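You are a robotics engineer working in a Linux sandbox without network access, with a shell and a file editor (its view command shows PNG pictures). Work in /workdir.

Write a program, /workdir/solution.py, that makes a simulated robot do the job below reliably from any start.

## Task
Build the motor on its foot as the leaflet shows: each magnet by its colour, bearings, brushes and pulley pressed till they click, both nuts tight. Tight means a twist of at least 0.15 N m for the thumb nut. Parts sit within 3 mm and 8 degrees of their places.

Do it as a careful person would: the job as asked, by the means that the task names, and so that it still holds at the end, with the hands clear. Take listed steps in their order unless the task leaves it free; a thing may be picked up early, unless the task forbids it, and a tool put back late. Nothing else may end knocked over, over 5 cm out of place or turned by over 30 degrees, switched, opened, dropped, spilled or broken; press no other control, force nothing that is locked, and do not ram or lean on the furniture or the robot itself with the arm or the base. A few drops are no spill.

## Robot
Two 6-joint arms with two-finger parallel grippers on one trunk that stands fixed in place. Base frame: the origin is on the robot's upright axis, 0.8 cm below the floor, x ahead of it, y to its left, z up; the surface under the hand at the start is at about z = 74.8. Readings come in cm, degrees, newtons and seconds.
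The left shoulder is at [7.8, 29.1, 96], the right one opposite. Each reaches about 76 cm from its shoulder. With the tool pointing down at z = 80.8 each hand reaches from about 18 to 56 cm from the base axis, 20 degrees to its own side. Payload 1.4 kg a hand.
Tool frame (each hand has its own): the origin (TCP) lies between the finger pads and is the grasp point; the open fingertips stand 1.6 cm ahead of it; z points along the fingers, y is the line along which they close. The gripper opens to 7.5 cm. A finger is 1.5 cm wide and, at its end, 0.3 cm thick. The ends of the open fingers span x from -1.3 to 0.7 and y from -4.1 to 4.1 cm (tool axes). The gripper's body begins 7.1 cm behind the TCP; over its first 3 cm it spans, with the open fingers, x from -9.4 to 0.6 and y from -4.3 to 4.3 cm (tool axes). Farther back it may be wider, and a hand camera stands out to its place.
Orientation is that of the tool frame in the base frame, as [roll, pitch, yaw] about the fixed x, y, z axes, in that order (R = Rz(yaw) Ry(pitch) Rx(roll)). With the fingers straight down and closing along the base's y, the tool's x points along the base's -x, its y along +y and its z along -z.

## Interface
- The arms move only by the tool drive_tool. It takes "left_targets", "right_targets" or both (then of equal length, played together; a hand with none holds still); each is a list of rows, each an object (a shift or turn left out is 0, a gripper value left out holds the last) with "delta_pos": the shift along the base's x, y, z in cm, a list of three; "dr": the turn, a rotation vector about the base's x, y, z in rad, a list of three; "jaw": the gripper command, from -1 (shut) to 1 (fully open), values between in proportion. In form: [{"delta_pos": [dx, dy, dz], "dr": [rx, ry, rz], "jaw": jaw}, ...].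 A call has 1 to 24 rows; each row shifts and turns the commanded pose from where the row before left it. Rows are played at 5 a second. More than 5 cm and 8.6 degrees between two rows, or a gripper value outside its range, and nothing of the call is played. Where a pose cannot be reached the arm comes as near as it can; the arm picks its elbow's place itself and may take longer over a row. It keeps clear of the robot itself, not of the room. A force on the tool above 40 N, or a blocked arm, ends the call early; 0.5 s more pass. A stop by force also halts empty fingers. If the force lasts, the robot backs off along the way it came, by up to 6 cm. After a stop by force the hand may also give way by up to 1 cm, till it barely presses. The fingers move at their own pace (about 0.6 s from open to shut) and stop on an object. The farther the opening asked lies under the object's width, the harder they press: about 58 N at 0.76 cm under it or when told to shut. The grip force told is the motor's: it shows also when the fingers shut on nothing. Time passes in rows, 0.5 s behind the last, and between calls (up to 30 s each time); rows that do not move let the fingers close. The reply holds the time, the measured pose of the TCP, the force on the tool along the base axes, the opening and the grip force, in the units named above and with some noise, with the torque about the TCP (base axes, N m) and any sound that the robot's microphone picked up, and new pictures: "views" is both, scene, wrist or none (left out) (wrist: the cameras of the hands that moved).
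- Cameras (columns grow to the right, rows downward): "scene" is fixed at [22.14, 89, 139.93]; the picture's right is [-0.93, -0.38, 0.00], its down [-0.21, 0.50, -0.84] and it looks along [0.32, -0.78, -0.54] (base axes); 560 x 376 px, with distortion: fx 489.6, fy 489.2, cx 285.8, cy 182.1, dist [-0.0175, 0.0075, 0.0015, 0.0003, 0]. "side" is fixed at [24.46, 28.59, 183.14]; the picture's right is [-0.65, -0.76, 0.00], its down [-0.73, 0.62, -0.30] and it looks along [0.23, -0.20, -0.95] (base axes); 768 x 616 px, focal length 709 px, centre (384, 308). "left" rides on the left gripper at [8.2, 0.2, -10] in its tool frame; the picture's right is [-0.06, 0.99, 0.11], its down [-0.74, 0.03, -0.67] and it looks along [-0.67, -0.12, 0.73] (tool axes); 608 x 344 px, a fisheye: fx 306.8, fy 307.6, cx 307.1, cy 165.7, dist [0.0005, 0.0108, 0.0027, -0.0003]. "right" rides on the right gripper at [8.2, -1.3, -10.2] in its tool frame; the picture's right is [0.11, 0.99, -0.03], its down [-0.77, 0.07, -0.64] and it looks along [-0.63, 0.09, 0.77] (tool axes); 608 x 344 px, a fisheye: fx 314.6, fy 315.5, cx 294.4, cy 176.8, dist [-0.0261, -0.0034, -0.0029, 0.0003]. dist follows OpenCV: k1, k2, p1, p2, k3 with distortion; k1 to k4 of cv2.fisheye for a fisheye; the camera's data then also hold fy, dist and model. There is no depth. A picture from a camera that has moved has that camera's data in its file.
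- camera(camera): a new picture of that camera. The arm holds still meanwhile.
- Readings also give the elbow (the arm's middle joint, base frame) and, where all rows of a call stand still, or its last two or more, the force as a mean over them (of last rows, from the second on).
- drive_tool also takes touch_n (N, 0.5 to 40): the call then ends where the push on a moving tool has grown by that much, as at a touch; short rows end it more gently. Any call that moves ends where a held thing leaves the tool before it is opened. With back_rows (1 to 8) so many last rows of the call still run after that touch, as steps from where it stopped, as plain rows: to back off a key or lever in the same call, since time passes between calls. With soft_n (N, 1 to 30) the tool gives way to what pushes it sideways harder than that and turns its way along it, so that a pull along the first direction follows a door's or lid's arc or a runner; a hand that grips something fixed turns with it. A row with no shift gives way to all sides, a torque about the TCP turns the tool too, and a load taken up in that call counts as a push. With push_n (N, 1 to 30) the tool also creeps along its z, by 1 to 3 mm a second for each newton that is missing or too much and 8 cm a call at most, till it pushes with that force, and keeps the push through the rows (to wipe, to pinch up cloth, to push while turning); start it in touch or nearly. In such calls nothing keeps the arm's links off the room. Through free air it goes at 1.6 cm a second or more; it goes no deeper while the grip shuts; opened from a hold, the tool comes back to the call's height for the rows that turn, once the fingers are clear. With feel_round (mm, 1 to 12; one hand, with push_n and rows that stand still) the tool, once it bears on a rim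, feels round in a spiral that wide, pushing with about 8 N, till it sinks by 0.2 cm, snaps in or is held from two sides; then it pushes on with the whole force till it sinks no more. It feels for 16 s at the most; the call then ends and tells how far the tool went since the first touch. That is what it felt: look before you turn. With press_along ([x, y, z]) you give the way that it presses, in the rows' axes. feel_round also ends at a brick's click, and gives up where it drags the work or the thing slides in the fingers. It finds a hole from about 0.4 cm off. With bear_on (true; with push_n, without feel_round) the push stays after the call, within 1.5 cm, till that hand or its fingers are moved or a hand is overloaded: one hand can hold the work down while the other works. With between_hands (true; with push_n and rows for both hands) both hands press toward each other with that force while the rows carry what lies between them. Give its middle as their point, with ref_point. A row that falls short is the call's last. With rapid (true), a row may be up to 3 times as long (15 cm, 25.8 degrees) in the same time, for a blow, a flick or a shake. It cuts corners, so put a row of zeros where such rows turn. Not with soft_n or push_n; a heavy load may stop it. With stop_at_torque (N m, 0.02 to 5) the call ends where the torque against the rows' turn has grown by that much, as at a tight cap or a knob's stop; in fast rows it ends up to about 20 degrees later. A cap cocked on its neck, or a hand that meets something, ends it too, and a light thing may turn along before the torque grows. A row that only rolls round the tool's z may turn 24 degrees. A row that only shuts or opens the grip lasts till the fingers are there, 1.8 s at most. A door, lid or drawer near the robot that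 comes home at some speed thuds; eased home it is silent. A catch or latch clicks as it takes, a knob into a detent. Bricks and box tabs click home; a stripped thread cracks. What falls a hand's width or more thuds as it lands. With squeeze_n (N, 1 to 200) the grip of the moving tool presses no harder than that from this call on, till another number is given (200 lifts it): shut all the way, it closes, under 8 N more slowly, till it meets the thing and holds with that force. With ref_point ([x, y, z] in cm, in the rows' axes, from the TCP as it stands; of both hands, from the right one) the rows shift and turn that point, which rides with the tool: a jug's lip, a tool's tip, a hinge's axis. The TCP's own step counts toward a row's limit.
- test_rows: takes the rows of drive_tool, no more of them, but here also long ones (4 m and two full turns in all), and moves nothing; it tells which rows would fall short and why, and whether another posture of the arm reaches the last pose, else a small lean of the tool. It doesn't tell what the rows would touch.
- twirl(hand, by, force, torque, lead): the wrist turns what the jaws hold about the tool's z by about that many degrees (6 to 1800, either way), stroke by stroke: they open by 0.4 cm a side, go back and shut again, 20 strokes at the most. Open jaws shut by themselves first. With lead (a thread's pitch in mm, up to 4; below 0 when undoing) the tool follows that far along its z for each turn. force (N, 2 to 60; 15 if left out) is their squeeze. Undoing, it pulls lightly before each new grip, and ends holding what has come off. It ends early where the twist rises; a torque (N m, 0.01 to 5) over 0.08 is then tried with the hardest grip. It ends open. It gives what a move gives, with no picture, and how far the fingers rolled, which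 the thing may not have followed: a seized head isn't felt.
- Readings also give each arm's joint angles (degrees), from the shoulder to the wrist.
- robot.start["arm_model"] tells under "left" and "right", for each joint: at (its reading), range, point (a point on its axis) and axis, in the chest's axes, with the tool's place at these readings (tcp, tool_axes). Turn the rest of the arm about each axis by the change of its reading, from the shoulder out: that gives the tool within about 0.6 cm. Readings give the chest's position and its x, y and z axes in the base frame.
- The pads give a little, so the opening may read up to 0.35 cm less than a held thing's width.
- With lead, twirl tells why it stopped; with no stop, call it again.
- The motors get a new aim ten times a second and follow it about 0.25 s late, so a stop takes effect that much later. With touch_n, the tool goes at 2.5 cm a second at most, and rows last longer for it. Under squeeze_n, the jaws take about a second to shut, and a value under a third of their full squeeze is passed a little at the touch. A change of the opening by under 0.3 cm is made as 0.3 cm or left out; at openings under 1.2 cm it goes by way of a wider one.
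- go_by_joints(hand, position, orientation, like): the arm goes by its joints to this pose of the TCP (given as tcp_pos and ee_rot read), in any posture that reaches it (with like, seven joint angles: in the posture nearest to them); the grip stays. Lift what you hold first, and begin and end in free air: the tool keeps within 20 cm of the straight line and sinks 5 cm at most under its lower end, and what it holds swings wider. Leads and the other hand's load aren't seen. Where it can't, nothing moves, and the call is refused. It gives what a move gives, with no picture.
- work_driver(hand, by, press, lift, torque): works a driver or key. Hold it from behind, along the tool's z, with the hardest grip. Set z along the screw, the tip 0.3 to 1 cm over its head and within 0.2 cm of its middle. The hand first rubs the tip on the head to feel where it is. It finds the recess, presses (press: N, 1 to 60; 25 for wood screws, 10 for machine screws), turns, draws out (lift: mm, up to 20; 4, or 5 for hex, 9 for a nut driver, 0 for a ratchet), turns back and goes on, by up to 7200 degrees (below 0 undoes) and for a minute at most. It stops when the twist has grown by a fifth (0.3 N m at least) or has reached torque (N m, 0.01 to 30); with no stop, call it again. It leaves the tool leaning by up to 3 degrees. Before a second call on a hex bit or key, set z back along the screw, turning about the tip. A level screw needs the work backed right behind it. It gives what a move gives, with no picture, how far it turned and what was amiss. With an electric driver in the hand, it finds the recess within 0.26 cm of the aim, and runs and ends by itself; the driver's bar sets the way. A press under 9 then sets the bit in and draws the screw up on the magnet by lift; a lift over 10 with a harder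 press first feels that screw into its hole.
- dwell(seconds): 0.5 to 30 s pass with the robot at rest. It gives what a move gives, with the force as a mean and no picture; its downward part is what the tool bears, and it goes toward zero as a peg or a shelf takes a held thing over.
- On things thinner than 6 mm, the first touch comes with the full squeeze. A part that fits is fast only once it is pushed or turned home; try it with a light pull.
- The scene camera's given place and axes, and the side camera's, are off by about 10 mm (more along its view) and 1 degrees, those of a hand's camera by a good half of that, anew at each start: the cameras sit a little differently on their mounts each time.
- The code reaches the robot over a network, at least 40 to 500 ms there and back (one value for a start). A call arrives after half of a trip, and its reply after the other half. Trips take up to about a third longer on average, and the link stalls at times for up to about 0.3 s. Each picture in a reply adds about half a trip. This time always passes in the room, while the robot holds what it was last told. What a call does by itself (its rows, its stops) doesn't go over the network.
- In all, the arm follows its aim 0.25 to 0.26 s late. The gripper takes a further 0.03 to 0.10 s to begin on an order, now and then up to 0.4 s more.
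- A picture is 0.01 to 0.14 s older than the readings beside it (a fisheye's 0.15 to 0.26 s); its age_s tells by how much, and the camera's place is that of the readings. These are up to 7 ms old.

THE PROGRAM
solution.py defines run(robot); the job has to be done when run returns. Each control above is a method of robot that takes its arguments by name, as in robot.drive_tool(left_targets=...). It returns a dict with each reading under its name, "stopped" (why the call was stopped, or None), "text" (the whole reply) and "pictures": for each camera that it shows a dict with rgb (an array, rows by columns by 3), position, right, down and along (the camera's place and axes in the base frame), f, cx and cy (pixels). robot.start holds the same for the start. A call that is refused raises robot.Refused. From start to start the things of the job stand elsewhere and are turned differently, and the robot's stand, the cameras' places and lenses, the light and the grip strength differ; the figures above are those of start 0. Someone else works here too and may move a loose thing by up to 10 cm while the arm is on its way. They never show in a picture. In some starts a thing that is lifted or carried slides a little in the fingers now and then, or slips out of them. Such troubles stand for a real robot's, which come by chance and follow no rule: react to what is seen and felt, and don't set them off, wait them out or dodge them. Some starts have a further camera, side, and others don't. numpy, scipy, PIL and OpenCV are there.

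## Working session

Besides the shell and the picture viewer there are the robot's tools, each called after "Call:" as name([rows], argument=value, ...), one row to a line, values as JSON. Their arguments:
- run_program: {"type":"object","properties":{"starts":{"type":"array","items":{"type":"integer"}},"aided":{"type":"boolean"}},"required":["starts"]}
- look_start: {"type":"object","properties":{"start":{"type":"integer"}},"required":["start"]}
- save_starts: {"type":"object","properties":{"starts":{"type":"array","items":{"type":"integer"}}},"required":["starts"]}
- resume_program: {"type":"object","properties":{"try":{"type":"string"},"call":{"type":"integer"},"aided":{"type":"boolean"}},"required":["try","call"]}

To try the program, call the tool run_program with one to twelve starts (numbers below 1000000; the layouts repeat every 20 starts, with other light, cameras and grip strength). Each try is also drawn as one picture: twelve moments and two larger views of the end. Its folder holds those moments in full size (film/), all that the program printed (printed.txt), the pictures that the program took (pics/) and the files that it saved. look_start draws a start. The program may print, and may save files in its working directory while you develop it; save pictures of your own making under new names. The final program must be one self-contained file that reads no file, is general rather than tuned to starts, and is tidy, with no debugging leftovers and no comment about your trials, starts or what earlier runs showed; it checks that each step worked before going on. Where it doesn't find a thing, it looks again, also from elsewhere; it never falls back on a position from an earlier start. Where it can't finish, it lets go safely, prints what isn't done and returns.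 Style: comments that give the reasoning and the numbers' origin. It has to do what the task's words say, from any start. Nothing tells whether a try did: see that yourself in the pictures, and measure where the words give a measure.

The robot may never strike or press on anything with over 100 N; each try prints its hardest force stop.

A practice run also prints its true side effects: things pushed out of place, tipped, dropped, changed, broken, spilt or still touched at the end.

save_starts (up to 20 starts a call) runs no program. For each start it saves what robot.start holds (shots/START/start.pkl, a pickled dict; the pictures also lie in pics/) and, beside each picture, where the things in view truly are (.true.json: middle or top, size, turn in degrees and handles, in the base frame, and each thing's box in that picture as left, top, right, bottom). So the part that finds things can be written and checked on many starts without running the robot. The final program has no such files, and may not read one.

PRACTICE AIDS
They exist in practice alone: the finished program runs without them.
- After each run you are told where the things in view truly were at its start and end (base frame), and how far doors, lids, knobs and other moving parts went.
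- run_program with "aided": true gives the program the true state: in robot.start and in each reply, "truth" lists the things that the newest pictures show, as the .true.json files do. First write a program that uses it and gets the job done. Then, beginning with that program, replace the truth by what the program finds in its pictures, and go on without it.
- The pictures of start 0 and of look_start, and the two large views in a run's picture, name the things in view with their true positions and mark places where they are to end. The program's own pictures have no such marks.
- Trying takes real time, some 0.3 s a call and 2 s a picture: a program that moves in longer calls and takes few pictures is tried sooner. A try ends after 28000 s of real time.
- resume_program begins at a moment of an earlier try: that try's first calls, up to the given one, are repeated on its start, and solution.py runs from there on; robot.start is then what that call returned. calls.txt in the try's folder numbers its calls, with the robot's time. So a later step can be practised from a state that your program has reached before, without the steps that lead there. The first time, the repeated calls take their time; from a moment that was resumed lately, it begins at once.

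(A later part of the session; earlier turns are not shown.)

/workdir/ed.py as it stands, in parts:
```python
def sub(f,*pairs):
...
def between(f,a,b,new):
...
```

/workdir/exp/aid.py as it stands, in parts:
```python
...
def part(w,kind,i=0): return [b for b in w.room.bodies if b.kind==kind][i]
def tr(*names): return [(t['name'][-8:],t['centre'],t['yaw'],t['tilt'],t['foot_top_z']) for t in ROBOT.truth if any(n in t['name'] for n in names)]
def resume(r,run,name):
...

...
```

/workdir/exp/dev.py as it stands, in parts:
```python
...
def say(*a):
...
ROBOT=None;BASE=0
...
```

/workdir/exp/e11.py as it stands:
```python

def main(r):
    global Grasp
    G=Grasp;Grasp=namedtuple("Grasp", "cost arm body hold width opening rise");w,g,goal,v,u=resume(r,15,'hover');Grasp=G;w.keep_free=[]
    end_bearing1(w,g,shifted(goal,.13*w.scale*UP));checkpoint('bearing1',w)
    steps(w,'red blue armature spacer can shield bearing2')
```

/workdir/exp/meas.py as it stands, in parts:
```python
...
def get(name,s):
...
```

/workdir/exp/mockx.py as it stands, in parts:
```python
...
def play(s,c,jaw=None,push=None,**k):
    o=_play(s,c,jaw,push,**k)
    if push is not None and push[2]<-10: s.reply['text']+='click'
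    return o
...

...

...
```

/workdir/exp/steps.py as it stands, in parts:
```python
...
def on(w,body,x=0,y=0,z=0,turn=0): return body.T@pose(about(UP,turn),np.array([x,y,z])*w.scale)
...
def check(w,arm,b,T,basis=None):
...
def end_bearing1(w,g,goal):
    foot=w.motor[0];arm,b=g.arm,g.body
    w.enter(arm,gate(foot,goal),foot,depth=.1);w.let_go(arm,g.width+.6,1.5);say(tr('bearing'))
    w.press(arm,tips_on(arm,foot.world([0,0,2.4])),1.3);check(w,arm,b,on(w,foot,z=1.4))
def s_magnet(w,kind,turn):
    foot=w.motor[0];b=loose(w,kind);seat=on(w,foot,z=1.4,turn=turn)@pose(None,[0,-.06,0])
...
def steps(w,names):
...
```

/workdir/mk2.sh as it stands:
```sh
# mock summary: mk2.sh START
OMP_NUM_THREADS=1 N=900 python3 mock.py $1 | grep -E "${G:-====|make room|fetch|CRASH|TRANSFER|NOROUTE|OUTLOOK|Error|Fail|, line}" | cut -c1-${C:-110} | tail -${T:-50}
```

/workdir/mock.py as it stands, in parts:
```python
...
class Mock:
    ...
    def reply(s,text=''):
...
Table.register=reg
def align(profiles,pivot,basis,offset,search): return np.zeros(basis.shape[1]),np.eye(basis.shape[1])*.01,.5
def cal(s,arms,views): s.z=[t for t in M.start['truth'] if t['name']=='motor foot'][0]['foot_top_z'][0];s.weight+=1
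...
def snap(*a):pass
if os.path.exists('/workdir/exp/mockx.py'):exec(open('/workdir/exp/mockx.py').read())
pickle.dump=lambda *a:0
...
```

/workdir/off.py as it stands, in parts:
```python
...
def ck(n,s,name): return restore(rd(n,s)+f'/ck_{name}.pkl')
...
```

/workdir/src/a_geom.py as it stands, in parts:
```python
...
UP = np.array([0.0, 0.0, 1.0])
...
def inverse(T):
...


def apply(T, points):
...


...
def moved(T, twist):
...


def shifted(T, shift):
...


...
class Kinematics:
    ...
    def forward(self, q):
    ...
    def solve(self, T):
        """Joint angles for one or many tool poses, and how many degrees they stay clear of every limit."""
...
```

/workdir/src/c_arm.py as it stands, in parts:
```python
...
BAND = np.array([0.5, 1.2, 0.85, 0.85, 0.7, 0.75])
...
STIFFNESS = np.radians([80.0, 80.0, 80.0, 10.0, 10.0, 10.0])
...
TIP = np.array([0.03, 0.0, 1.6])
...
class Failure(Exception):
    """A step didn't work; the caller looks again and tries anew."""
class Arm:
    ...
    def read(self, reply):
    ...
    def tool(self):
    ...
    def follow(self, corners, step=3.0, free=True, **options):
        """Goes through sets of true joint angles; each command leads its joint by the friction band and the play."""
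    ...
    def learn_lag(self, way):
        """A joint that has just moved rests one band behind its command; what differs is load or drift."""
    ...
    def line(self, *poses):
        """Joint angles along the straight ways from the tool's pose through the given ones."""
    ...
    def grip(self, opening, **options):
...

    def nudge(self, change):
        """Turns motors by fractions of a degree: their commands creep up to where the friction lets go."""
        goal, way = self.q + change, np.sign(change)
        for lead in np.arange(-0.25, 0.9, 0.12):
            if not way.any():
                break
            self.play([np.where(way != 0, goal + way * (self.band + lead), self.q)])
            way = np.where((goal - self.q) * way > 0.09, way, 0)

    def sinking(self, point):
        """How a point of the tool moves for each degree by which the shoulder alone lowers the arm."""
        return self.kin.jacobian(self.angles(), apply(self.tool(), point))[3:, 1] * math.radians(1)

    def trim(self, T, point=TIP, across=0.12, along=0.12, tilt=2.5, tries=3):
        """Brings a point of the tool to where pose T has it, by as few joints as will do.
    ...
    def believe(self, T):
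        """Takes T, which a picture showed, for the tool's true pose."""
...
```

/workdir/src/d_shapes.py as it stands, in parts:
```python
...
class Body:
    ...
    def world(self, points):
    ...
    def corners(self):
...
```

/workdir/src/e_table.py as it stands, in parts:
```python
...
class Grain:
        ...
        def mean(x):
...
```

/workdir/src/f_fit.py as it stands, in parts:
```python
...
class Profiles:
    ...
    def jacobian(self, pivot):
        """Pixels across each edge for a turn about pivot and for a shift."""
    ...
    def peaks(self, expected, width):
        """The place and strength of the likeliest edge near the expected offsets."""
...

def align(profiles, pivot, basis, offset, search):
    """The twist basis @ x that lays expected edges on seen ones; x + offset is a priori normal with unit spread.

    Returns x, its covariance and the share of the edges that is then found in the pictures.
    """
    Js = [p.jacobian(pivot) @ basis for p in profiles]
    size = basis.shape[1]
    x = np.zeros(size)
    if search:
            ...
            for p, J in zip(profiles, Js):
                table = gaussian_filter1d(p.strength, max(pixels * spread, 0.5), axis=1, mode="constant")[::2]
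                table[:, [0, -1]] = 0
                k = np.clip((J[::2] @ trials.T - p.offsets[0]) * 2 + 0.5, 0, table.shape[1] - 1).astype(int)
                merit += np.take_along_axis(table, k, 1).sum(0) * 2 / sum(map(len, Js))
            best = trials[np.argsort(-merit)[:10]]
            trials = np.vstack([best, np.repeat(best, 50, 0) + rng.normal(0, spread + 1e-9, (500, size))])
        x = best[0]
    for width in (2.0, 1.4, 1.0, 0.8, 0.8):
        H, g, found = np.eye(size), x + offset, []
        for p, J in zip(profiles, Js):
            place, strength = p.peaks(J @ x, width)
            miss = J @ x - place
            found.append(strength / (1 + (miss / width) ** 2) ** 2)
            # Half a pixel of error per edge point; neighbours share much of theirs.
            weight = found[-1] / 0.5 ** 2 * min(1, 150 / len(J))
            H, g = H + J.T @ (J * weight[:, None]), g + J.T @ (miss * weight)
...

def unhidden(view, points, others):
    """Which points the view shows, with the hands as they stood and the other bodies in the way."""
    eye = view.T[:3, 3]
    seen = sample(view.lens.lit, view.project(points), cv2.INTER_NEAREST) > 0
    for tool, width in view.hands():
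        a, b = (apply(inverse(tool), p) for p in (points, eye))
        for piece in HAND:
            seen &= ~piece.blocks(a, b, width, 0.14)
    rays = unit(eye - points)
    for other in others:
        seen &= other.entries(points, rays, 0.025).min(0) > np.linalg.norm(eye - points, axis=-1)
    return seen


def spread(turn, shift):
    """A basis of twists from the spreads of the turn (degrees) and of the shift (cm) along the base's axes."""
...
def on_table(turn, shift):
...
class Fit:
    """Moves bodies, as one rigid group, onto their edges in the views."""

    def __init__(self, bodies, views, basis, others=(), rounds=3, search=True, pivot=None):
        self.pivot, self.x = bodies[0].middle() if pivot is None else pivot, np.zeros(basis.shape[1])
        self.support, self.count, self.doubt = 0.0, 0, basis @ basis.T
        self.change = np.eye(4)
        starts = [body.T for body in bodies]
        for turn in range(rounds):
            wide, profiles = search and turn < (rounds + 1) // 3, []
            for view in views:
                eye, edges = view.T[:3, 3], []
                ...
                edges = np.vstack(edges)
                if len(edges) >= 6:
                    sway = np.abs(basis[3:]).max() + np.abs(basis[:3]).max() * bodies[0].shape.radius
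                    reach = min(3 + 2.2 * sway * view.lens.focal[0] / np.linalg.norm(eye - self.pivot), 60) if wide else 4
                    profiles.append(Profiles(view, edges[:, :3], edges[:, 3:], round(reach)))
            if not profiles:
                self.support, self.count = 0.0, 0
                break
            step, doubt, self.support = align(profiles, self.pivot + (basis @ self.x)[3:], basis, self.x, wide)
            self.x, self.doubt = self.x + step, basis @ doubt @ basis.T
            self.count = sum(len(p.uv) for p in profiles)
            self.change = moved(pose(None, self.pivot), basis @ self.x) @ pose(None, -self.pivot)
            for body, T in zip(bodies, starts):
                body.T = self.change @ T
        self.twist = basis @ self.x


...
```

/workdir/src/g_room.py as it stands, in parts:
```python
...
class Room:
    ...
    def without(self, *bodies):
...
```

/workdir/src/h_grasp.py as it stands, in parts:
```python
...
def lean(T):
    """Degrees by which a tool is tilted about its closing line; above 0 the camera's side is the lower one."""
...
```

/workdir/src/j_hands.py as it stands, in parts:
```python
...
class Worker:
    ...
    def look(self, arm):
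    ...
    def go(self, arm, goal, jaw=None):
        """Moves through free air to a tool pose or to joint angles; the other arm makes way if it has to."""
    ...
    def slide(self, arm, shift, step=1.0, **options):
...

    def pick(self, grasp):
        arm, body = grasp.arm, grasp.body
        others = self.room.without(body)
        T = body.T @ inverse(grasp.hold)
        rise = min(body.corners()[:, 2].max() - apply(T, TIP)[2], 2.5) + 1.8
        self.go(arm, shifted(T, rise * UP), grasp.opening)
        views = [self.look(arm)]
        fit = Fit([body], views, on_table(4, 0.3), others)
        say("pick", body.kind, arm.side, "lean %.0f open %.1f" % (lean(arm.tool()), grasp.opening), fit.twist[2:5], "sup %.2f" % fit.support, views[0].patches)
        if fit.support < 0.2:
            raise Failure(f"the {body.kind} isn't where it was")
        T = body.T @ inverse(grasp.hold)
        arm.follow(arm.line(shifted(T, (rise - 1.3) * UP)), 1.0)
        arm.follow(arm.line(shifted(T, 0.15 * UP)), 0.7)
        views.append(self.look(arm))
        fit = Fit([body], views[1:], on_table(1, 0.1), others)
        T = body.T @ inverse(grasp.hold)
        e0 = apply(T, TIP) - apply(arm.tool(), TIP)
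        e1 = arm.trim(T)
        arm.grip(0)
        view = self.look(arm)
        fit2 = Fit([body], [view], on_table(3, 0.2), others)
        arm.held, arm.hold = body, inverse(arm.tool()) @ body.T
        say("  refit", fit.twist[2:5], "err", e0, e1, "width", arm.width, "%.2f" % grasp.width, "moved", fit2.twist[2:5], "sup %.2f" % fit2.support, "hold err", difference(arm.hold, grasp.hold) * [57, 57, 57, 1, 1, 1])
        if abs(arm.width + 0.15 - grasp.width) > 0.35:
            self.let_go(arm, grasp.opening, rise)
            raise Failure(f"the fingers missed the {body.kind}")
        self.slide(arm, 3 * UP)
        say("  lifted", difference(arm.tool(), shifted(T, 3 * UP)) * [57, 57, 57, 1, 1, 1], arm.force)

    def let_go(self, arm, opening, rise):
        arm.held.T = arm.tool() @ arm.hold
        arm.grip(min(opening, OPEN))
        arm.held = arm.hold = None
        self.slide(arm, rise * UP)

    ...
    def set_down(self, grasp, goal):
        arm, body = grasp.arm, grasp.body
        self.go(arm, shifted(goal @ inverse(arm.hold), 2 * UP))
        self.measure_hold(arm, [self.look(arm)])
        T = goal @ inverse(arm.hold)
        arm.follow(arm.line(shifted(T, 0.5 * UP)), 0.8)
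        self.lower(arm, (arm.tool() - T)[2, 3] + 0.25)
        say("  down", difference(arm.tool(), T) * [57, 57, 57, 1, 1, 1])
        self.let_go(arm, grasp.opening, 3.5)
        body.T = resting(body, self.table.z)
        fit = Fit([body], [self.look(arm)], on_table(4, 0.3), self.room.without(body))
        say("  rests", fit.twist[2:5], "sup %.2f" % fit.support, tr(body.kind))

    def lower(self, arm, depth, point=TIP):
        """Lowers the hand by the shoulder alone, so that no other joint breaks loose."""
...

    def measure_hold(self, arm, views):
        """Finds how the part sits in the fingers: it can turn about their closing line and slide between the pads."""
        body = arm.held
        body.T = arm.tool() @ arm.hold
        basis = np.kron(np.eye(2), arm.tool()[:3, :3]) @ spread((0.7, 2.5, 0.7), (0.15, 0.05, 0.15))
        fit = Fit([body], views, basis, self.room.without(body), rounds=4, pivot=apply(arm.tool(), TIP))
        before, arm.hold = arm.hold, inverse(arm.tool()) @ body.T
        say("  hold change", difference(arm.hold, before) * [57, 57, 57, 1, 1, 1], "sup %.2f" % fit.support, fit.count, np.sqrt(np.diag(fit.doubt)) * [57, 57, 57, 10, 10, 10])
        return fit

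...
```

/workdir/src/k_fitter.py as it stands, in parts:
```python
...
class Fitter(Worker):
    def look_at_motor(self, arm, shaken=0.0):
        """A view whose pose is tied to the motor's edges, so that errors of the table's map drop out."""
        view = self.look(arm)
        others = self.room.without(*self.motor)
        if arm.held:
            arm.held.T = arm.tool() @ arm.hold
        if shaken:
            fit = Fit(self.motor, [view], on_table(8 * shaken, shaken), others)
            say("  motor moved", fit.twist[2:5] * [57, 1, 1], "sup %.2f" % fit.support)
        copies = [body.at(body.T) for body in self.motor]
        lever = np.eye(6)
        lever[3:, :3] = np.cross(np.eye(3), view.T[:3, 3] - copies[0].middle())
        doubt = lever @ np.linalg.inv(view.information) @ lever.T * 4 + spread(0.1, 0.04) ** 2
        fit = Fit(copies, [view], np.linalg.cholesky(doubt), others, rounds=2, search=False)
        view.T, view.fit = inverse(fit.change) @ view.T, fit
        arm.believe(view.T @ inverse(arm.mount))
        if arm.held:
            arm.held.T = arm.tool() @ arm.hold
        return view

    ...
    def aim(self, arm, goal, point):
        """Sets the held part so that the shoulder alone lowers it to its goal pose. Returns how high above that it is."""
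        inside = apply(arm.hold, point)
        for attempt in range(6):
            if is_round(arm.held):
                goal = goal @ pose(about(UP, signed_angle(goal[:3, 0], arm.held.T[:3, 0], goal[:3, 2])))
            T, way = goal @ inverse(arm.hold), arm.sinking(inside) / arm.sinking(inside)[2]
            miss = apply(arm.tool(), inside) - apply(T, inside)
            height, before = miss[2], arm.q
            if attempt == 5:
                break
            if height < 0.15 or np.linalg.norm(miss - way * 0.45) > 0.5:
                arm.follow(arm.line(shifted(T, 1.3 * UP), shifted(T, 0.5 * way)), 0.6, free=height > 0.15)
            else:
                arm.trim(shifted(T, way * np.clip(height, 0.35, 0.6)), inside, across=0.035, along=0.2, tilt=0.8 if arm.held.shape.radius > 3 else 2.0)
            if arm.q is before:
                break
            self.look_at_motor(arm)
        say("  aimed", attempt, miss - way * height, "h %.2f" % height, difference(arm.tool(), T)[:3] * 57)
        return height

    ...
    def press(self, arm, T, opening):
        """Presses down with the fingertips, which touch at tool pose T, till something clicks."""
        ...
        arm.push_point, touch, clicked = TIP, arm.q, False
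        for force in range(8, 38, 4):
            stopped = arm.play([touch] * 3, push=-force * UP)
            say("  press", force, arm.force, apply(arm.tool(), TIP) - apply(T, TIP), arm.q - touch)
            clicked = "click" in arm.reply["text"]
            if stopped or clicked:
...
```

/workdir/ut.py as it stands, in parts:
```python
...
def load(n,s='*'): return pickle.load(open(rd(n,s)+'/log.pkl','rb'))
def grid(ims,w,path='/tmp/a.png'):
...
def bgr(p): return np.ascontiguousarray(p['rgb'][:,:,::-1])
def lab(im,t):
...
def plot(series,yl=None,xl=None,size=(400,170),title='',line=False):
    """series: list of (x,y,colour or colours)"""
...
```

View /tmp/a.png

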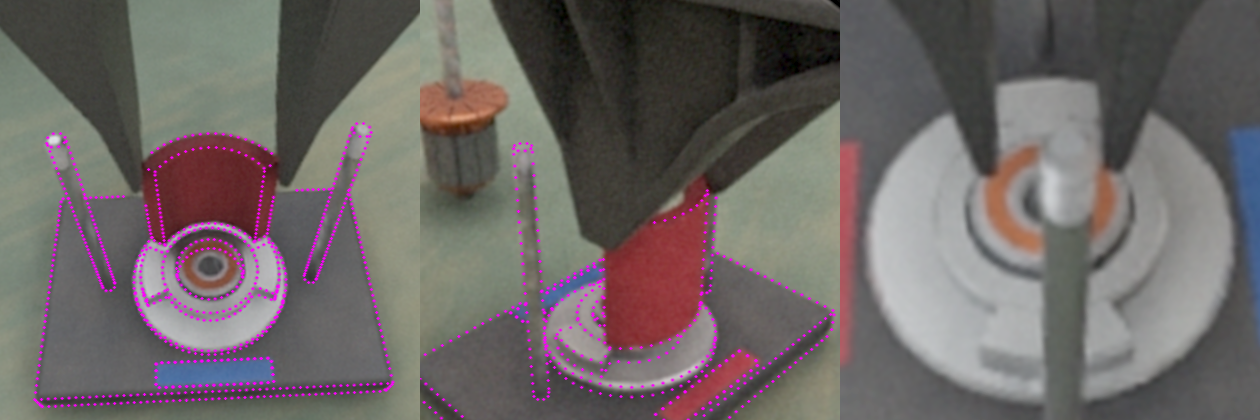

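```bash
cd /workdir && export OMP_NUM_THREADS=1 && python3 - <<'E'
exec(open('off.py').read())
L=load(16);w=ck(16,12,'red');a=w.arms[1];print(a.band,w.arms[0].band)
st=load(13,12)[0][2];k=Kinematics(st,'right');rows=[];c=np.zeros(6)
for j in range(231-95,355-95):
    n,kk,o=L[j]
    if n=='camera':continue
    q=np.array(o['right_joint angles'])[[0,1,3,4,5,6]];J=k.jacobian(q)
    for r in kk['right_targets']: c+=np.degrees(np.linalg.solve(J,np.r_[r['dr'],r['delta_pos']]))
    tau=-(J[:3].T@o['right_wrist_torque']+J[3:].T@o['right_contact_force']/100)
    rows.append(np.r_[c,tau/STIFFNESS,q])
R=np.array(rows)
for j in (3,4,5):
    x=R[:,j]-(R[:,12+j]-R[0,12+j]);y=R[:,6+j];print(j+1,np.polyfit(x,y,1),'x range',x.min(),x.max(),'offset',(y-x).mean(),(y-x).std(),'q range',np.ptp(R[:,12+j]))
print(R[0,12:])
E
```

```text
[0.47 1.5  0.93 0.9  0.87 0.92] [0.29 1.36 0.79 0.97 0.78 0.81]
4 [ 3.56 -3.13] x range -0.906458511307838 0.26825249664509976 offset -3.9420741252743294 3.1593651092331814 q range 0.10000000000000142
5 [ 0.56 -0.25] x range 0.923072675537624 2.097083259842476 offset -0.7242525399243637 0.5986224555037243 q range 0.19999999999998863
6 [ 0.59 -1.05] x range -0.5370421107454142 2.0778186580226254 offset -1.439275563899834 0.6362944662074078 q range 0.6000000000000085
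[  49.3   44.7   81.5   55.    85.9 -103.3]
```

```bash
cd /workdir && export OMP_NUM_THREADS=1 && python3 - <<'E'
from ed import *
between('src/c_arm.py','    def nudge','    def sinking','''    def nudge(self, change):
        """Turns motors by fractions of a degree: their commands creep up to where the friction lets go."""
        goal, way = self.q + change, np.sign(change)
        command = goal + way * (self.band - 0.25)
        for _ in range(18):
            self.play([np.where(way != 0, command, self.q)])
            arrived = (goal - self.q) * way <= 0.09
            self.learn_lag(way * arrived)
            way, command = way * ~arrived, self.command + 0.14 * way
            if not way.any():
                break

''')
between('src/f_fit.py','    for width in (2.0','def unhidden','''    # A thing's size in a picture tells its distance only roughly, so each view may scale it a little.
    count = len(profiles)
    Js = [np.c_[J, np.outer(p.jacobian(pivot)[:, 3:] @ (pivot - p.view.T[:3, 3]) * zoom, own)] for p, J, own in zip(profiles, Js, np.eye(count))]
    x, offset = np.pad(x, (0, count)), np.pad(offset, (0, count))
    for width in (2.0, 1.4, 1.0, 0.8, 0.8):
        H, g, found = np.eye(len(x)), x + offset, []
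        for p, J in zip(profiles, Js):
            place, strength = p.peaks(J @ x, width)
            miss = J @ x - place
            found.append(strength / (1 + (miss / width) ** 2) ** 2)
            # Half a pixel of error per edge point; neighbours share much of theirs.
            weight = found[-1] / 0.5 ** 2 * min(1, 150 / len(J))
            H, g = H + J.T @ (J * weight[:, None]), g + J.T @ (miss * weight)
        x = x - np.linalg.solve(H, g)
    return x[:size], np.linalg.inv(H)[:size, :size], np.concatenate(found).mean()


''')
sub('src/f_fit.py','def align(profiles, pivot, basis, offset, search):','def align(profiles, pivot, basis, offset, search, zoom=0.0):',
 'search=True, pivot=None):','search=True, pivot=None, zoom=0.02):','basis, self.x, wide)','basis, self.x, wide, zoom)')
sub('mock.py','offset,search):','offset,search,zoom=0):')
sub('src/k_fitter.py','rounds=2, search=False)','rounds=2, search=False, zoom=0.0)',
 '''"click" in arm.reply["text"]''','''"snap" in str(arm.reply.get("heard"))''',
 'range(8, 38, 4)','range(8, 34, 3)','tilt=0.8 if arm.held.shape.radius > 3 else 2.0','tilt=1.0 if arm.held.shape.radius > 4 else 2.0')
sub('exp/mockx.py',"s.reply['text']+='click'","s.reply['heard']='snap'")
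between('src/j_hands.py','    def pick','    def let_go','''    def locate(self, arm, body, turn, shift):
        """Finds a body on the table anew. It lies at a known height, so a misfit in height is the camera's."""
        view = self.look(arm)
        fit = Fit([body], [view], spread((0, 0, turn), (shift, shift, 0.08)), self.room.without(body))
        body.T = shifted(body.T, -fit.twist[5] * UP)
        arm.believe(shifted(arm.tool(), -fit.twist[5] * UP))
        return fit

    def pick(self, grasp):
        arm, body = grasp.arm, grasp.body
        T = body.T @ inverse(grasp.hold)
        rise = min(body.corners()[:, 2].max() - apply(T, TIP)[2], 2.5) + 1.8
        self.go(arm, shifted(T, rise * UP), grasp.opening)
        fit = self.locate(arm, body, 4, 0.3)
        say("pick", body.kind, arm.side, "lean %.0f open %.1f" % (lean(arm.tool()), grasp.opening), fit.twist[2:], "sup %.2f" % fit.support)
        if fit.support < 0.2:
            raise Failure(f"the {body.kind} isn't where it was")
        T = body.T @ inverse(grasp.hold)
        arm.follow(arm.line(shifted(T, (rise - 1.3) * UP)), 1.0)
        arm.follow(arm.line(shifted(T, 0.15 * UP)), 0.7)
        fit = self.locate(arm, body, 1, 0.1)
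        T = body.T @ inverse(grasp.hold)
        e0 = apply(T, TIP) - apply(arm.tool(), TIP)
        e1 = arm.trim(T)
        arm.grip(0)
        fit2 = self.locate(arm, body, 3, 0.15)
        arm.held, arm.hold = body, inverse(arm.tool()) @ body.T
        say("  refit", fit.twist[3:], "err", e0, e1, "width", arm.width, "%.2f" % grasp.width, "moved", fit2.twist[2:], "sup %.2f" % fit2.support)
        if abs(arm.width + 0.15 - grasp.width) > 0.35:
            self.let_go(arm, grasp.opening, rise)
            raise Failure(f"the fingers missed the {body.kind}")
        self.slide(arm, 3 * UP)

''')
sub('src/j_hands.py','''        self.lower(arm, (arm.tool() - T)[2, 3] + 0.25)
''','''        self.land(arm)
''','''Fit([body], [self.look(arm)], on_table(4, 0.3), self.room.without(body))
        say("  rests", fit.twist[2:5]''','''self.locate(arm, body, 4, 0.4)
        say("  rests", fit.twist[2:]''','''    def measure_hold''','''    def land(self, arm, point=TIP):
        """Lowers the hand, half a centimetre at a time, till something bears it."""
        for _ in range(5):
            before, turn = apply(arm.tool(), point)[2], 0.5 / -arm.sinking(point)[2]
            start = max(arm.command[1], arm.q[1] + arm.band[1])
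            arm.play([np.r_[arm.q[0], start + turn * share, arm.q[2:]] for share in (0.3, 0.7, 1)])
            if before - apply(arm.tool(), point)[2] < 0.2:
                break

    def measure_hold''')
sub('exp/steps.py','foot.world([0,0,2.4])','foot.world([0,0,2.7])','check(w,arm,b,on(w,foot,z=1.4))\ndef s_magnet','check(w,arm,b,on(w,foot,z=1.75))\ndef s_magnet')
sub('exp/aid.py',"def tr(*names): return [(t['name'][-8:],t['centre'],t['yaw'],t['tilt'],t['foot_top_z']) for t in ROBOT.truth if any(n in t['name'] for n in names)]",
"def tr(*names): return ' '.join('<%s %s y%d t%d %s>'%(t['name'][-4:],t['centre'][:2],t['yaw'],t['tilt'],t['foot_top_z']) for t in ROBOT.truth if any(n in t['name'] for n in names)).replace(',','')")
open('exp/mockx.py','a').write('''
def land(s,arm,point=TIP): s.lower(arm,.5)
Worker.land=land
''')
open('exp/e11.py','w').write('''
def main(r):
    w=resume(r,16,'red');w.motor[1].T=on(w,w.motor[0],z=1.75)
    steps(w,'blue armature spacer can shield bearing2')
''')
E
cat > sy.sh <<'E'
# sy.sh RUN START [grep] : compact say.txt
cat runs/$(printf %03d $1)_start$2/say.txt | grep -v '^    ' | sed 's/  */ /g; s/\[ /[/g; s/ \]/]/g; s/\b0\././g' | grep -E "${3:-.}" | cut -c1-${C:-200} | tail -${T:-70}
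E
sh mk.sh exp/aid.py exp/steps.py exp/e11.py; T=5 sh mk2.sh 12
```

```text
#525 t260 fetch can hops 1 cost 3.4 0.3s
#559 t311 ===== shield
#559 t311 fetch shield hops 1 cost 3.0 0.3s
#610 t409 ===== bearing2
#610 t409 fetch bearing hops 1 cost 3.2 0.3s
```

```bash
cd /workdir && sed -n '1,2p;358,363p' runs/016_start12/calls.txt | cut -c1-120; tail -1 runs/016_start12/calls.txt | cut -c1-100; grep -c "def locate" solution.py
```

```text
1 4.0 s drive_tool
2 7.3 s drive_tool
358 615.5 s drive_tool
359 615.9 s camera
360 616.6 s camera
361 623.5 s drive_tool
362 624.0 s camera
363 626.2 s drive_tool
444 785.6 s camera
1
```

Call:
resume_program(try="016_start12", call=360, aided=true)

```text
start 12: the program ran to its end; ended at 723 s after 59 calls; force stops 0; side effects: none; picture: runs/017_start12/film.png
truly, at the start (base frame, cm): motor foot middle [62.0, 12.2, 78.1], turned -15.0 degrees; copper armature middle [48.2, -7.1, 78.7], turned -7.0 degrees; brass spacer middle [33.2, 22.8, 74.0], turned -59.0 degrees; steel motor can middle [51.3, 36.7, 76.5], turned -94.0 degrees; end shield middle [42.6, 24.3, 74.3], turned -167.0 degrees; cooling fan middle [50.7, 2.4, 74.6], turned 53.0 degrees; ball bearing middle [54.3, -17.4, 74.0], turned 156.0 degrees; red magnet middle [57.0, 0.6, 74.4], turned -17.0 degrees; blue magnet middle [68.2, 30.1, 74.4], turned 62.0 degrees; ball bearing middle [48.4, -22.0, 74.0], turned -19.0 degrees; yellow carbon brush middle [63.0, -8.0, 74.6], turned 72.0 degrees; yellow carbon brush middle [65.0, -16.8, 75.7], turned 100.0 degrees; thumb nut middle [44.6, 14.2, 74.3], turned -162.0 degrees; thumb nut middle [37.3, 37.2, 74.3], turned -146.0 degrees; black pulley middle [39.7, -12.2, 74.3], turned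 -104.0 degrees; parts block middle [64.0, -12.3, 74.8], turned -77.0 degrees
truly, at the end (base frame, cm): motor foot middle [38.0, 1.2, 78.1], turned -117.0 degrees; copper armature middle [48.2, -7.1, 78.7], turned -7.0 degrees; brass spacer middle [33.2, 22.8, 74.0], turned -59.0 degrees; steel motor can middle [38.4, -21.5, 76.5], turned 176.0 degrees; end shield middle [42.6, 24.3, 74.3], turned -167.0 degrees; cooling fan middle [50.7, 2.4, 74.6], turned 53.0 degrees; ball bearing middle [54.3, -17.4, 74.0], turned 156.0 degrees; red magnet middle [36.5, 1.9, 77.2], turned 64.0 degrees; blue magnet middle [68.6, 30.6, 74.4], turned 60.0 degrees; ball bearing middle [38.0, 1.2, 75.6], turned 6.0 degrees; yellow carbon brush middle [63.0, -8.0, 74.6], turned 72.0 degrees; yellow carbon brush middle [65.0, -16.8, 75.7], turned 100.0 degrees; thumb nut middle [44.6, 14.2, 74.3], turned -162.0 degrees; thumb nut middle [37.3, 37.2, 74.3], turned -146.0 degrees; black pulley middle [39.7, -12.2, 74.3], turned -104.0 degrees; leaflet middle [84.1, 8.0, 87.1], turned -90.0 degrees
CRASH Failure('the fingers missed the blue magnet')
```

```bash
cd /workdir && export OMP_NUM_THREADS=1 && sh sy.sh 17 12 | head -14; python3 - <<'E'
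exec(open('off.py').read())
L=load(17)
ims=[]
for j,(n,k,o) in enumerate(L):
    if j<36: continue
    if n=='camera': ims.append(lab(cv2.resize(bgr(o['pictures'][k['camera']])[100:220,200:410],None,fx=2,fy=2,interpolation=cv2.INTER_CUBIC),j+360));print(j+360,[(t['centre'],t['yaw'],t['tilt'],t['foot_top_z']) for t in o['truth'] if 'blue' in t['name']])
    else: print(j+360,len(k['left_targets']),o['left_tcp_pos'],o['left_grip_width'],o['left_joint angles'])
grid(ims[-3:],3)
E
```

```text
#360 t617 ===== blue
#360 t617 make room blue magnet ['can']
#360 t617 fetch can hops 1 cost 3.4 .4s
#362 t624 pick can left lean 38 open 7.2 [-.01 . -.05 -.02] sup .39
#369 t634 refit [-.01 .02 -.01] err [-.06 .01 -.19] [-.01 .02 -.03] width 5.31 5.36 moved [.01 .01 -.03 -.04] sup .35
#376 t659 hold change [.51 .44 -.43 -.03 -.03 -.07] sup .42 219 [.11 .11 .69 .84 .98 .36]
#378 t664 down [.31 .08 .21 .26 .39 .01]
#381 t668 rests [-.04 .23 .08 -.03] sup .40 < can [38.4 -21.5] y176 t0 [73.6 79.4]>
#381 t668 make room blue magnet []
#381 t668 fetch blue magnet hops 3 cost 11.5 1.0s
#385 t680 pick blue magnet left lean 38 open 5.8 [-. .01 -.02 .01] sup .54
#417 t718 refit [-. -.03 .04] err [.35 .62 .03] [-.84 -.07 -1.11] width .0 4.01 moved [-.02 .31 .5 .05] sup .52
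#419 t723 Traceback (most recent call last):
 File "solution.py", line 1822, in run
396 1 [66.58, 30.84, 75.37] 5.81 [-3.9, 70.8, 0.0, 49.3, 27.5, 72.3, -24.2]
397 1 [66.58, 30.83, 75.37] 5.81 [-3.9, 70.7, 0.0, 49.4, 27.5, 72.3, -24.2]
398 1 [66.58, 30.82, 75.36] 5.81 [-3.9, 70.8, 0.0, 49.3, 27.5, 72.3, -24.2]
399 1 [66.57, 30.86, 75.36] 5.81 [-4.0, 70.8, 0.0, 49.3, 27.5, 72.3, -24.2]
400 1 [66.57, 30.86, 75.36] 5.81 [-4.0, 70.8, 0.0, 49.3, 27.5, 72.3, -24.2]
401 1 [66.57, 30.9, 75.36] 5.81 [-4.0, 70.8, 0.0, 49.3, 27.6, 72.3, -24.2]
402 1 [66.57, 30.92, 75.36] 5.81 [-4.0, 70.8, 0.0, 49.3, 27.6, 72.3, -24.2]
403 1 [66.57, 30.9, 75.37] 5.81 [-4.0, 70.8, 0.0, 49.3, 27.5, 72.3, -24.2]
404 1 [66.56, 30.95, 75.37] 5.81 [-4.0, 70.8, 0.0, 49.3, 27.5, 72.3, -24.2]
405 1 [66.37, 30.9, 75.34] 5.81 [-4.0, 70.8, 0.0, 49.0, 28.4, 72.3, -24.2]
406 1 [66.34, 30.87, 75.35] 5.81 [-4.0, 70.8, 0.0, 49.0, 28.5, 72.3, -24.2]
407 1 [66.67, 30.88, 75.72] 5.81 [-4.0, 70.8, 0.0, 48.3, 28.6, 72.3, -24.2]
408 1 [66.68, 30.85, 75.74] 5.81 [-3.9, 70.8, 0.0, 48.3, 28.5, 72.3, -24.2]
409 1 [66.76, 30.82, 75.8] 5.81 [-3.9, 70.8, 0.0, 48.1, 28.5, 72.3, -24.2]
410 1 [66.88, 30.88, 75.95] 5.81 [-4.0, 70.8, 0.0, 47.9, 28.5, 72.3, -24.2]
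411 1 [67.15, 30.87, 76.18] 5.81 [-3.9, 70.8, 0.0, 47.6, 28.2, 72.3, -24.2]
412 1 [67.28, 30.82, 76.29] 5.81 [-3.9, 70.8, 0.0, 47.5, 28.0, 72.3, -24.2]
413 1 [67.27, 30.89, 76.29] 5.81 [-4.0, 70.8, 0.0, 47.5, 28.0, 72.3, -24.2]
414 1 [67.33, 30.95, 76.37] 5.81 [-4.0, 70.9, 0.0, 47.3, 28.1, 72.3, -24.2]
415 1 [67.42, 30.99, 76.43] 5.81 [-4.0, 70.8, 0.0, 47.3, 27.9, 72.3, -24.2]
416 3 [67.73, 30.86, 76.74] 0.0 [-4.0, 70.8, 0.0, 46.8, 27.7, 72.1, -24.2]
417 [([68.6, 30.6, 74.4], 60.0, 90, [73.6, 75.1])]
418 3 [67.74, 30.84, 76.76] 5.78 [-4.0, 70.8, 0.0, 46.8, 27.7, 72.0, -24.1]
419 8 [67.67, 30.8, 78.77] 5.78 [-3.9, 69.4, 0.0, 44.9, 31.5, 72.0, -24.1]
```

```bash
cd /workdir && export OMP_NUM_THREADS=1 && cat >> off.py <<'E'
def joints(n,s,side,a,b,base=0):
    L=load(n,s);k=Kinematics(pickle.load(open(f'/workdir/shots/{s%20}/start.pkl','rb')),side);q0=None;c=np.zeros(6)
    for j in range(a-base,min(b-base+1,len(L))):
        nm,kk,o=L[j]
        if side+'_targets' not in kk: print(j+base,nm);continue
        q=np.array(o[side+'_joint angles'])[[0,1,3,4,5,6]]
        if q0 is None: q0=q;print(q0)
        else: c=c+sum(np.degrees(np.linalg.solve(k.jacobian(q),np.r_[r['dr'],r['delta_pos']])) for r in kk[side+'_targets'])
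        print(j+base,len(kk[side+'_targets']),'c',' '.join('%5.1f'%x for x in c),' q',' '.join('%5.1f'%x for x in q-q0),'F',' '.join('%3.0f'%x for x in o[side+'_contact_force']))
E
python3 - <<'E'
exec(open('off.py').read())
joints(17,12,'left',383,416,360)
E
```

```text
[ -5.4  67.   44.2  32.6  70.8 -23.7]
383 24 c   0.0   0.0   0.0   0.0   0.0   0.0  q   0.0   0.0   0.0   0.0   0.0   0.0 F   0   0   3
384 3 c  -0.0   1.8   0.3  -0.1   0.0  -0.0  q   0.0   2.9  -0.5   0.3  -0.2  -0.3 F -12  -1   2
385 camera
386 9 c   1.8  -1.1   6.3  -5.4  -0.2  -0.6  q   1.6   2.5   5.3  -4.0  -0.4  -0.8 F  12   2  -2
387 9 c   0.8   3.3   5.4  -6.8  -0.3  -0.8  q   1.2   3.9   5.0  -4.3  -0.5  -1.0 F -14  -3   3
388 camera
389 1 c   1.1   2.0   4.9  -6.9   3.2   1.3  q   1.4   3.8   5.1  -5.3   1.2  -0.6 F  -2  -0   1
390 1 c   1.3   1.9   4.9  -6.3   3.4   1.5  q   1.4   3.8   5.1  -5.6   1.9  -0.4 F  -2  -0  -0
391 1 c   1.4   1.9   5.0  -5.3   1.8   0.6  q   1.4   3.8   5.1  -5.5   1.7  -0.5 F  -2   0  -0
392 1 c   1.3   1.9   4.9  -5.1   1.7   0.6  q   1.5   3.8   5.1  -5.5   1.6  -0.5 F   3   1  -0
393 1 c   1.4   1.9   5.0  -5.0   1.5   0.6  q   1.5   3.7   5.2  -5.5   1.5  -0.5 F   6   1  -0
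394 1 c   1.4   1.9   5.0  -4.9   2.3   0.6  q   1.5   3.8   5.1  -5.2   1.5  -0.5 F  -4  -1  -0
395 1 c   1.4   1.9   5.0  -4.7   2.3   0.5  q   1.5   3.8   5.1  -5.1   1.5  -0.5 F  -3  -0  -1
396 1 c   1.4   1.9   5.0  -4.6   2.3   0.6  q   1.5   3.8   5.1  -5.1   1.5  -0.5 F   2  -0  -1
397 1 c   1.4   1.9   5.0  -4.4   2.3   0.6  q   1.5   3.7   5.2  -5.1   1.5  -0.5 F   8   2  -0
398 1 c   1.4   1.8   5.1  -4.3   2.3   0.6  q   1.5   3.8   5.1  -5.1   1.5  -0.5 F  -4  -1  -0
399 1 c   1.4   1.9   5.0  -4.2   2.3   0.6  q   1.4   3.8   5.1  -5.1   1.5  -0.5 F   0  -0  -1
400 1 c   1.4   1.9   5.0  -4.0   2.3   0.5  q   1.4   3.8   5.1  -5.1   1.5  -0.5 F  -0   0   1
401 1 c   1.4   1.9   5.0  -3.9   2.3   0.5  q   1.4   3.8   5.1  -5.0   1.5  -0.5 F  -8  -0   0
402 1 c   1.3   1.9   5.0  -3.7   2.3   0.6  q   1.4   3.8   5.1  -5.0   1.5  -0.5 F  -7  -0   1
403 1 c   1.3   1.9   5.0  -3.6   2.3   0.6  q   1.4   3.8   5.1  -5.1   1.5  -0.5 F  -1  -0  -0
404 1 c   1.3   1.8   5.0  -3.5   2.3   0.6  q   1.4   3.8   5.1  -5.1   1.5  -0.5 F   3   1  -1
405 1 c   1.3   1.8   5.0  -3.3   2.3   0.6  q   1.4   3.8   4.8  -4.2   1.5  -0.5 F  -8  -1  -0
406 1 c   1.3   1.9   4.7  -5.2   2.3   0.6  q   1.4   3.8   4.8  -4.1   1.5  -0.5 F  -7  -1   0
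407 1 c   1.3   1.9   4.7  -5.3   2.3   0.5  q   1.4   3.8   4.1  -4.0   1.5  -0.5 F  -7  -0   0
408 1 c   1.3   1.9   4.0  -5.5   2.3   0.6  q   1.5   3.8   4.1  -4.1   1.5  -0.5 F  -3   2   0
409 1 c   1.4   1.9   4.0  -5.6   2.3   0.5  q   1.5   3.8   3.9  -4.1   1.5  -0.5 F -10  -1   1
410 1 c   1.4   1.9   3.9  -5.8   2.3   0.5  q   1.4   3.8   3.7  -4.1   1.5  -0.5 F  -4  -0   0
411 1 c   1.4   1.9   3.6  -5.9   2.3   0.6  q   1.5   3.8   3.4  -4.4   1.5  -0.5 F  -0   1   0
412 1 c   1.4   1.9   3.3  -6.0   2.3   0.6  q   1.5   3.8   3.3  -4.6   1.5  -0.5 F  -6  -0  -0
413 1 c   1.4   1.9   3.2  -6.2   2.3   0.6  q   1.4   3.8   3.3  -4.6   1.5  -0.5 F  -6  -1   1
414 1 c   1.4   1.9   3.3  -6.3   2.3   0.6  q   1.4   3.9   3.1  -4.5   1.5  -0.5 F -10  -1   1
415 1 c   1.3   1.9   3.0  -6.5   2.3   0.6  q   1.4   3.8   3.1  -4.7   1.5  -0.5 F  -5  -0   1
416 3 c   1.3   1.9   3.1  -5.4   2.3   0.6  q   1.4   3.8   2.6  -4.9   1.3  -0.5 F  -7  -0  -0
```

View /tmp/a.png

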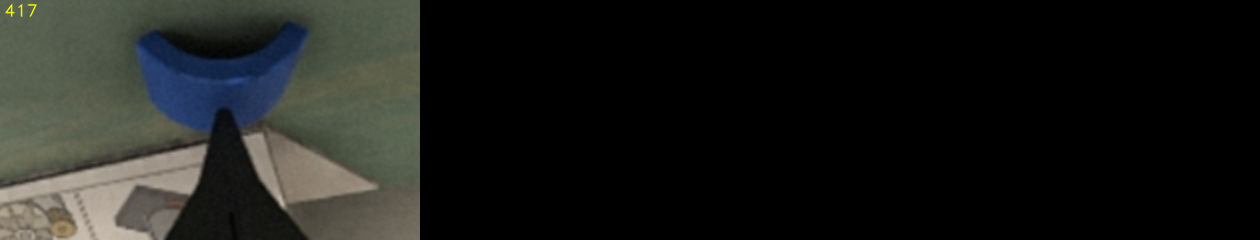

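```bash
cd /workdir && export OMP_NUM_THREADS=1 && head -1 runs/015_start12/say.txt | cut -c1-50 && cat > exp/t4.py <<'E'
exec(open('/workdir/off.py').read())
L=load(13,12)[:69]+load(15,12)[1:95-68+1]+load(16,12)[1:]
st=L[0][2];ims=[];D={}
for side in('left','right'):
    k=Kinematics(st,side);q=np.array(st[side+'_joint angles'])[[0,1,3,4,5,6]];C=k.forward(q);R=[]
    for j,(n,kk,o) in enumerate(L):
        if side+'_targets' not in kk:continue
        cs=[]
        for r in kk[side+'_targets']: C=moved(C,np.r_[r['dr'],r['delta_pos']]);cs.append(k.solve(C)[0])
        q0,q=q,np.array(o[side+'_joint angles'])[[0,1,3,4,5,6]]
        if o['stopped'] or 'out of reach' in o['text']: C=k.forward(q);print('stop',j);continue
        p=q0.copy();way=np.zeros(6)
        for c in cs:
            p2=np.clip(p,c-BAND,c+BAND);way=np.where(abs(p2-p)>.01,np.sign(p2-p),way);p=p2
        way=np.where(len(cs)==1,np.sign(q-q0),way)*(abs(q-q0)>.15)
        R.append(np.r_[j,len(cs),cs[-1]-q,way,q,q-q0])
    D[side]=R=np.array(R)
    for j in range(6):
        m=R[:,8+j]!=0
        ims.append(plot([(np.flatnonzero(m),R[m,2+j],[('r' if n>1 else 'y') if w>0 else ('b' if n>1 else 'g') for w,n in zip(R[m,8+j],R[m,1])])],(-3.5,3.5),title=f'{side} J{j+1}',size=(420,190)))
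grid(ims,3);pickle.dump(D,open('/tmp/lag.pkl','wb'))
E
python3 exp/t4.py
```

```text
#2 t177   motor moved [-0.61  0.05  0.09] sup 0.47
```

View /tmp/a.png

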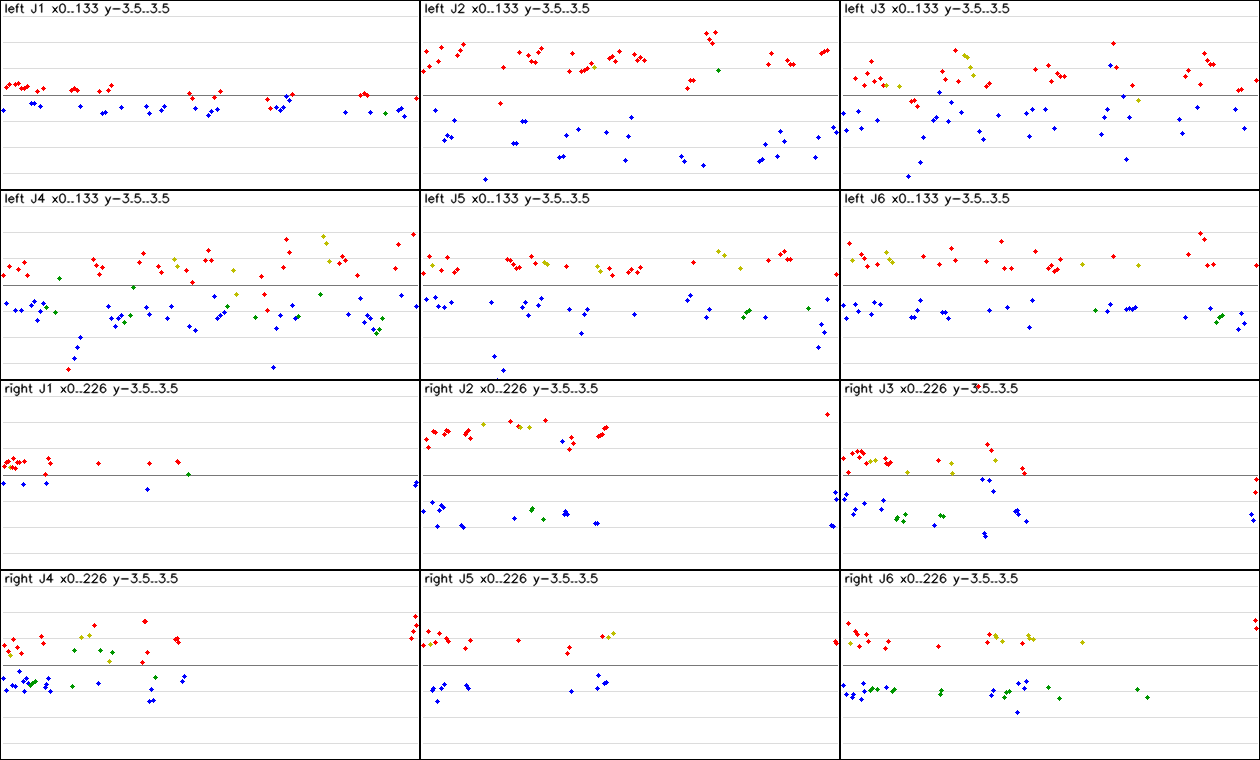

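```bash
cd /workdir && export OMP_NUM_THREADS=1 && cat > exp/t5.py <<'E'
exec(open('/workdir/off.py').read())
D=pickle.load(open('/tmp/lag.pkl','rb'));st=pickle.load(open('/workdir/shots/12/start.pkl','rb'))
def tau(q):
    s=np.sin(np.radians([q[1],q[1]+q[2]-13,180-q[1]-q[2]-q[3]]))*[7.7,4.8,1.3];return np.r_[0,s.sum(),s[1:].sum(),s[2],0,0]
def run(side,dq=(.02,.02),loc=.2,sm=.05,sg=.03,noise=.15,show=False,mem=15):
    R=D[side];k=Kinematics(st,side)
    x=np.r_[[.45,.7,.6,.8,.75,.8],[0,.08,.06,.2,0,0],np.zeros(18)];sc=np.array([0,1,1,5,0,0])
    P=np.diag(np.r_[[.2]*6,sm*sc,sg*sc,np.radians([.05]*3),[.05]*3,[loc]*6]**2);E=[[] for _ in range(6)]
    for r in R:
        lag,way,q,mv=r[2:8],r[8:14],r[14:20],r[20:26];t=tau(q)
        f=np.r_[np.ones(24),np.ones(6)*np.exp(-np.abs(mv).max()/mem)];x=x*f;P=P*np.outer(f,f)
        P+=np.diag(np.r_[np.zeros(18),np.radians([dq[0]]*3)**2,[dq[1]**2]*3,loc**2*(1-f[24:]**2)])
        if r[1]==24 or 52<r[0]<67 or 143<r[0]<155: continue
        H=np.c_[np.diag(way),np.diag(way*abs(t)),np.diag(t),np.degrees(np.linalg.inv(k.jacobian(q))),np.eye(6)]
        m=np.flatnonzero(way);e=(lag-H@x)[m];H=H[m]
        for j,u in zip(m,e):E[j].append(u)
        if len(m):
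            K=P@H.T@np.linalg.inv(H@P@H.T+np.diag(noise**2+.3*e**2));x=x+K@e;P=P-K@H@P
    if show:print(x.reshape(5,6))
    return np.array([np.mean(np.minimum(np.abs(e),1)) for e in E])
for kw in [dict(show=True),dict(loc=.01),dict(loc=.3),dict(sm=0),dict(sg=0),dict(dq=(.005,.005)),dict(dq=(.05,.05)),dict(dq=(.005,.03)),dict(dq=(.03,.005)),dict(noise=.3),dict(mem=50),dict(mem=5)]:
    a,b=run('left',**kw),run('right',**kw);print(kw,a,b,'%.3f'%np.r_[a,b].mean())
E
python3 exp/t5.py
```

```text
[[ 0.32  0.45  0.56  0.75  0.78  0.89]
 [ 0.    0.13  0.06  0.36  0.    0.  ]
 [ 0.   -0.03 -0.01 -0.05  0.    0.  ]
 [-0.   -0.    0.    0.05  0.22  0.01]
 [-0.03  0.08 -0.02 -0.03 -0.12  0.1 ]]
[[ 0.37  0.68  0.59  0.75  0.86  0.96]
 [ 0.    0.1   0.07  0.28  0.    0.  ]
 [ 0.   -0.02 -0.02  0.01  0.    0.  ]
 [ 0.   -0.   -0.    0.18  0.05  0.17]
 [-0.03  0.02 -0.04  0.07  0.03  0.12]]
{'show': True} [0.14 0.29 0.35 0.34 0.22 0.18] [0.17 0.24 0.28 0.34 0.14 0.17] 0.238
{'loc': 0.01} [0.14 0.28 0.35 0.34 0.23 0.18] [0.16 0.24 0.3  0.33 0.15 0.17] 0.240
{'loc': 0.3} [0.15 0.29 0.34 0.34 0.22 0.18] [0.17 0.24 0.28 0.34 0.15 0.17] 0.238
{'sm': 0} [0.14 0.31 0.35 0.34 0.22 0.18] [0.16 0.24 0.28 0.34 0.14 0.17] 0.239
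{'sg': 0} [0.14 0.31 0.34 0.33 0.22 0.18] [0.16 0.25 0.29 0.34 0.14 0.17] 0.240
{'dq': (0.005, 0.005)} [0.15 0.28 0.33 0.31 0.23 0.17] [0.15 0.21 0.28 0.32 0.14 0.17] 0.229
{'dq': (0.05, 0.05)} [0.15 0.28 0.34 0.35 0.23 0.19] [0.17 0.25 0.29 0.35 0.15 0.17] 0.243
{'dq': (0.005, 0.03)} [0.14 0.29 0.34 0.33 0.23 0.18] [0.16 0.24 0.28 0.34 0.14 0.17] 0.238
{'dq': (0.03, 0.005)} [0.15 0.28 0.34 0.35 0.22 0.18] [0.16 0.23 0.28 0.34 0.17 0.17] 0.239
{'noise': 0.3} [0.14 0.29 0.35 0.33 0.22 0.17] [0.16 0.23 0.28 0.33 0.15 0.17] 0.235
{'mem': 50} [0.14 0.29 0.35 0.34 0.22 0.18] [0.17 0.24 0.29 0.34 0.14 0.17] 0.239
{'mem': 5} [0.14 0.29 0.35 0.34 0.22 0.18] [0.17 0.24 0.28 0.34 0.14 0.17] 0.237
```

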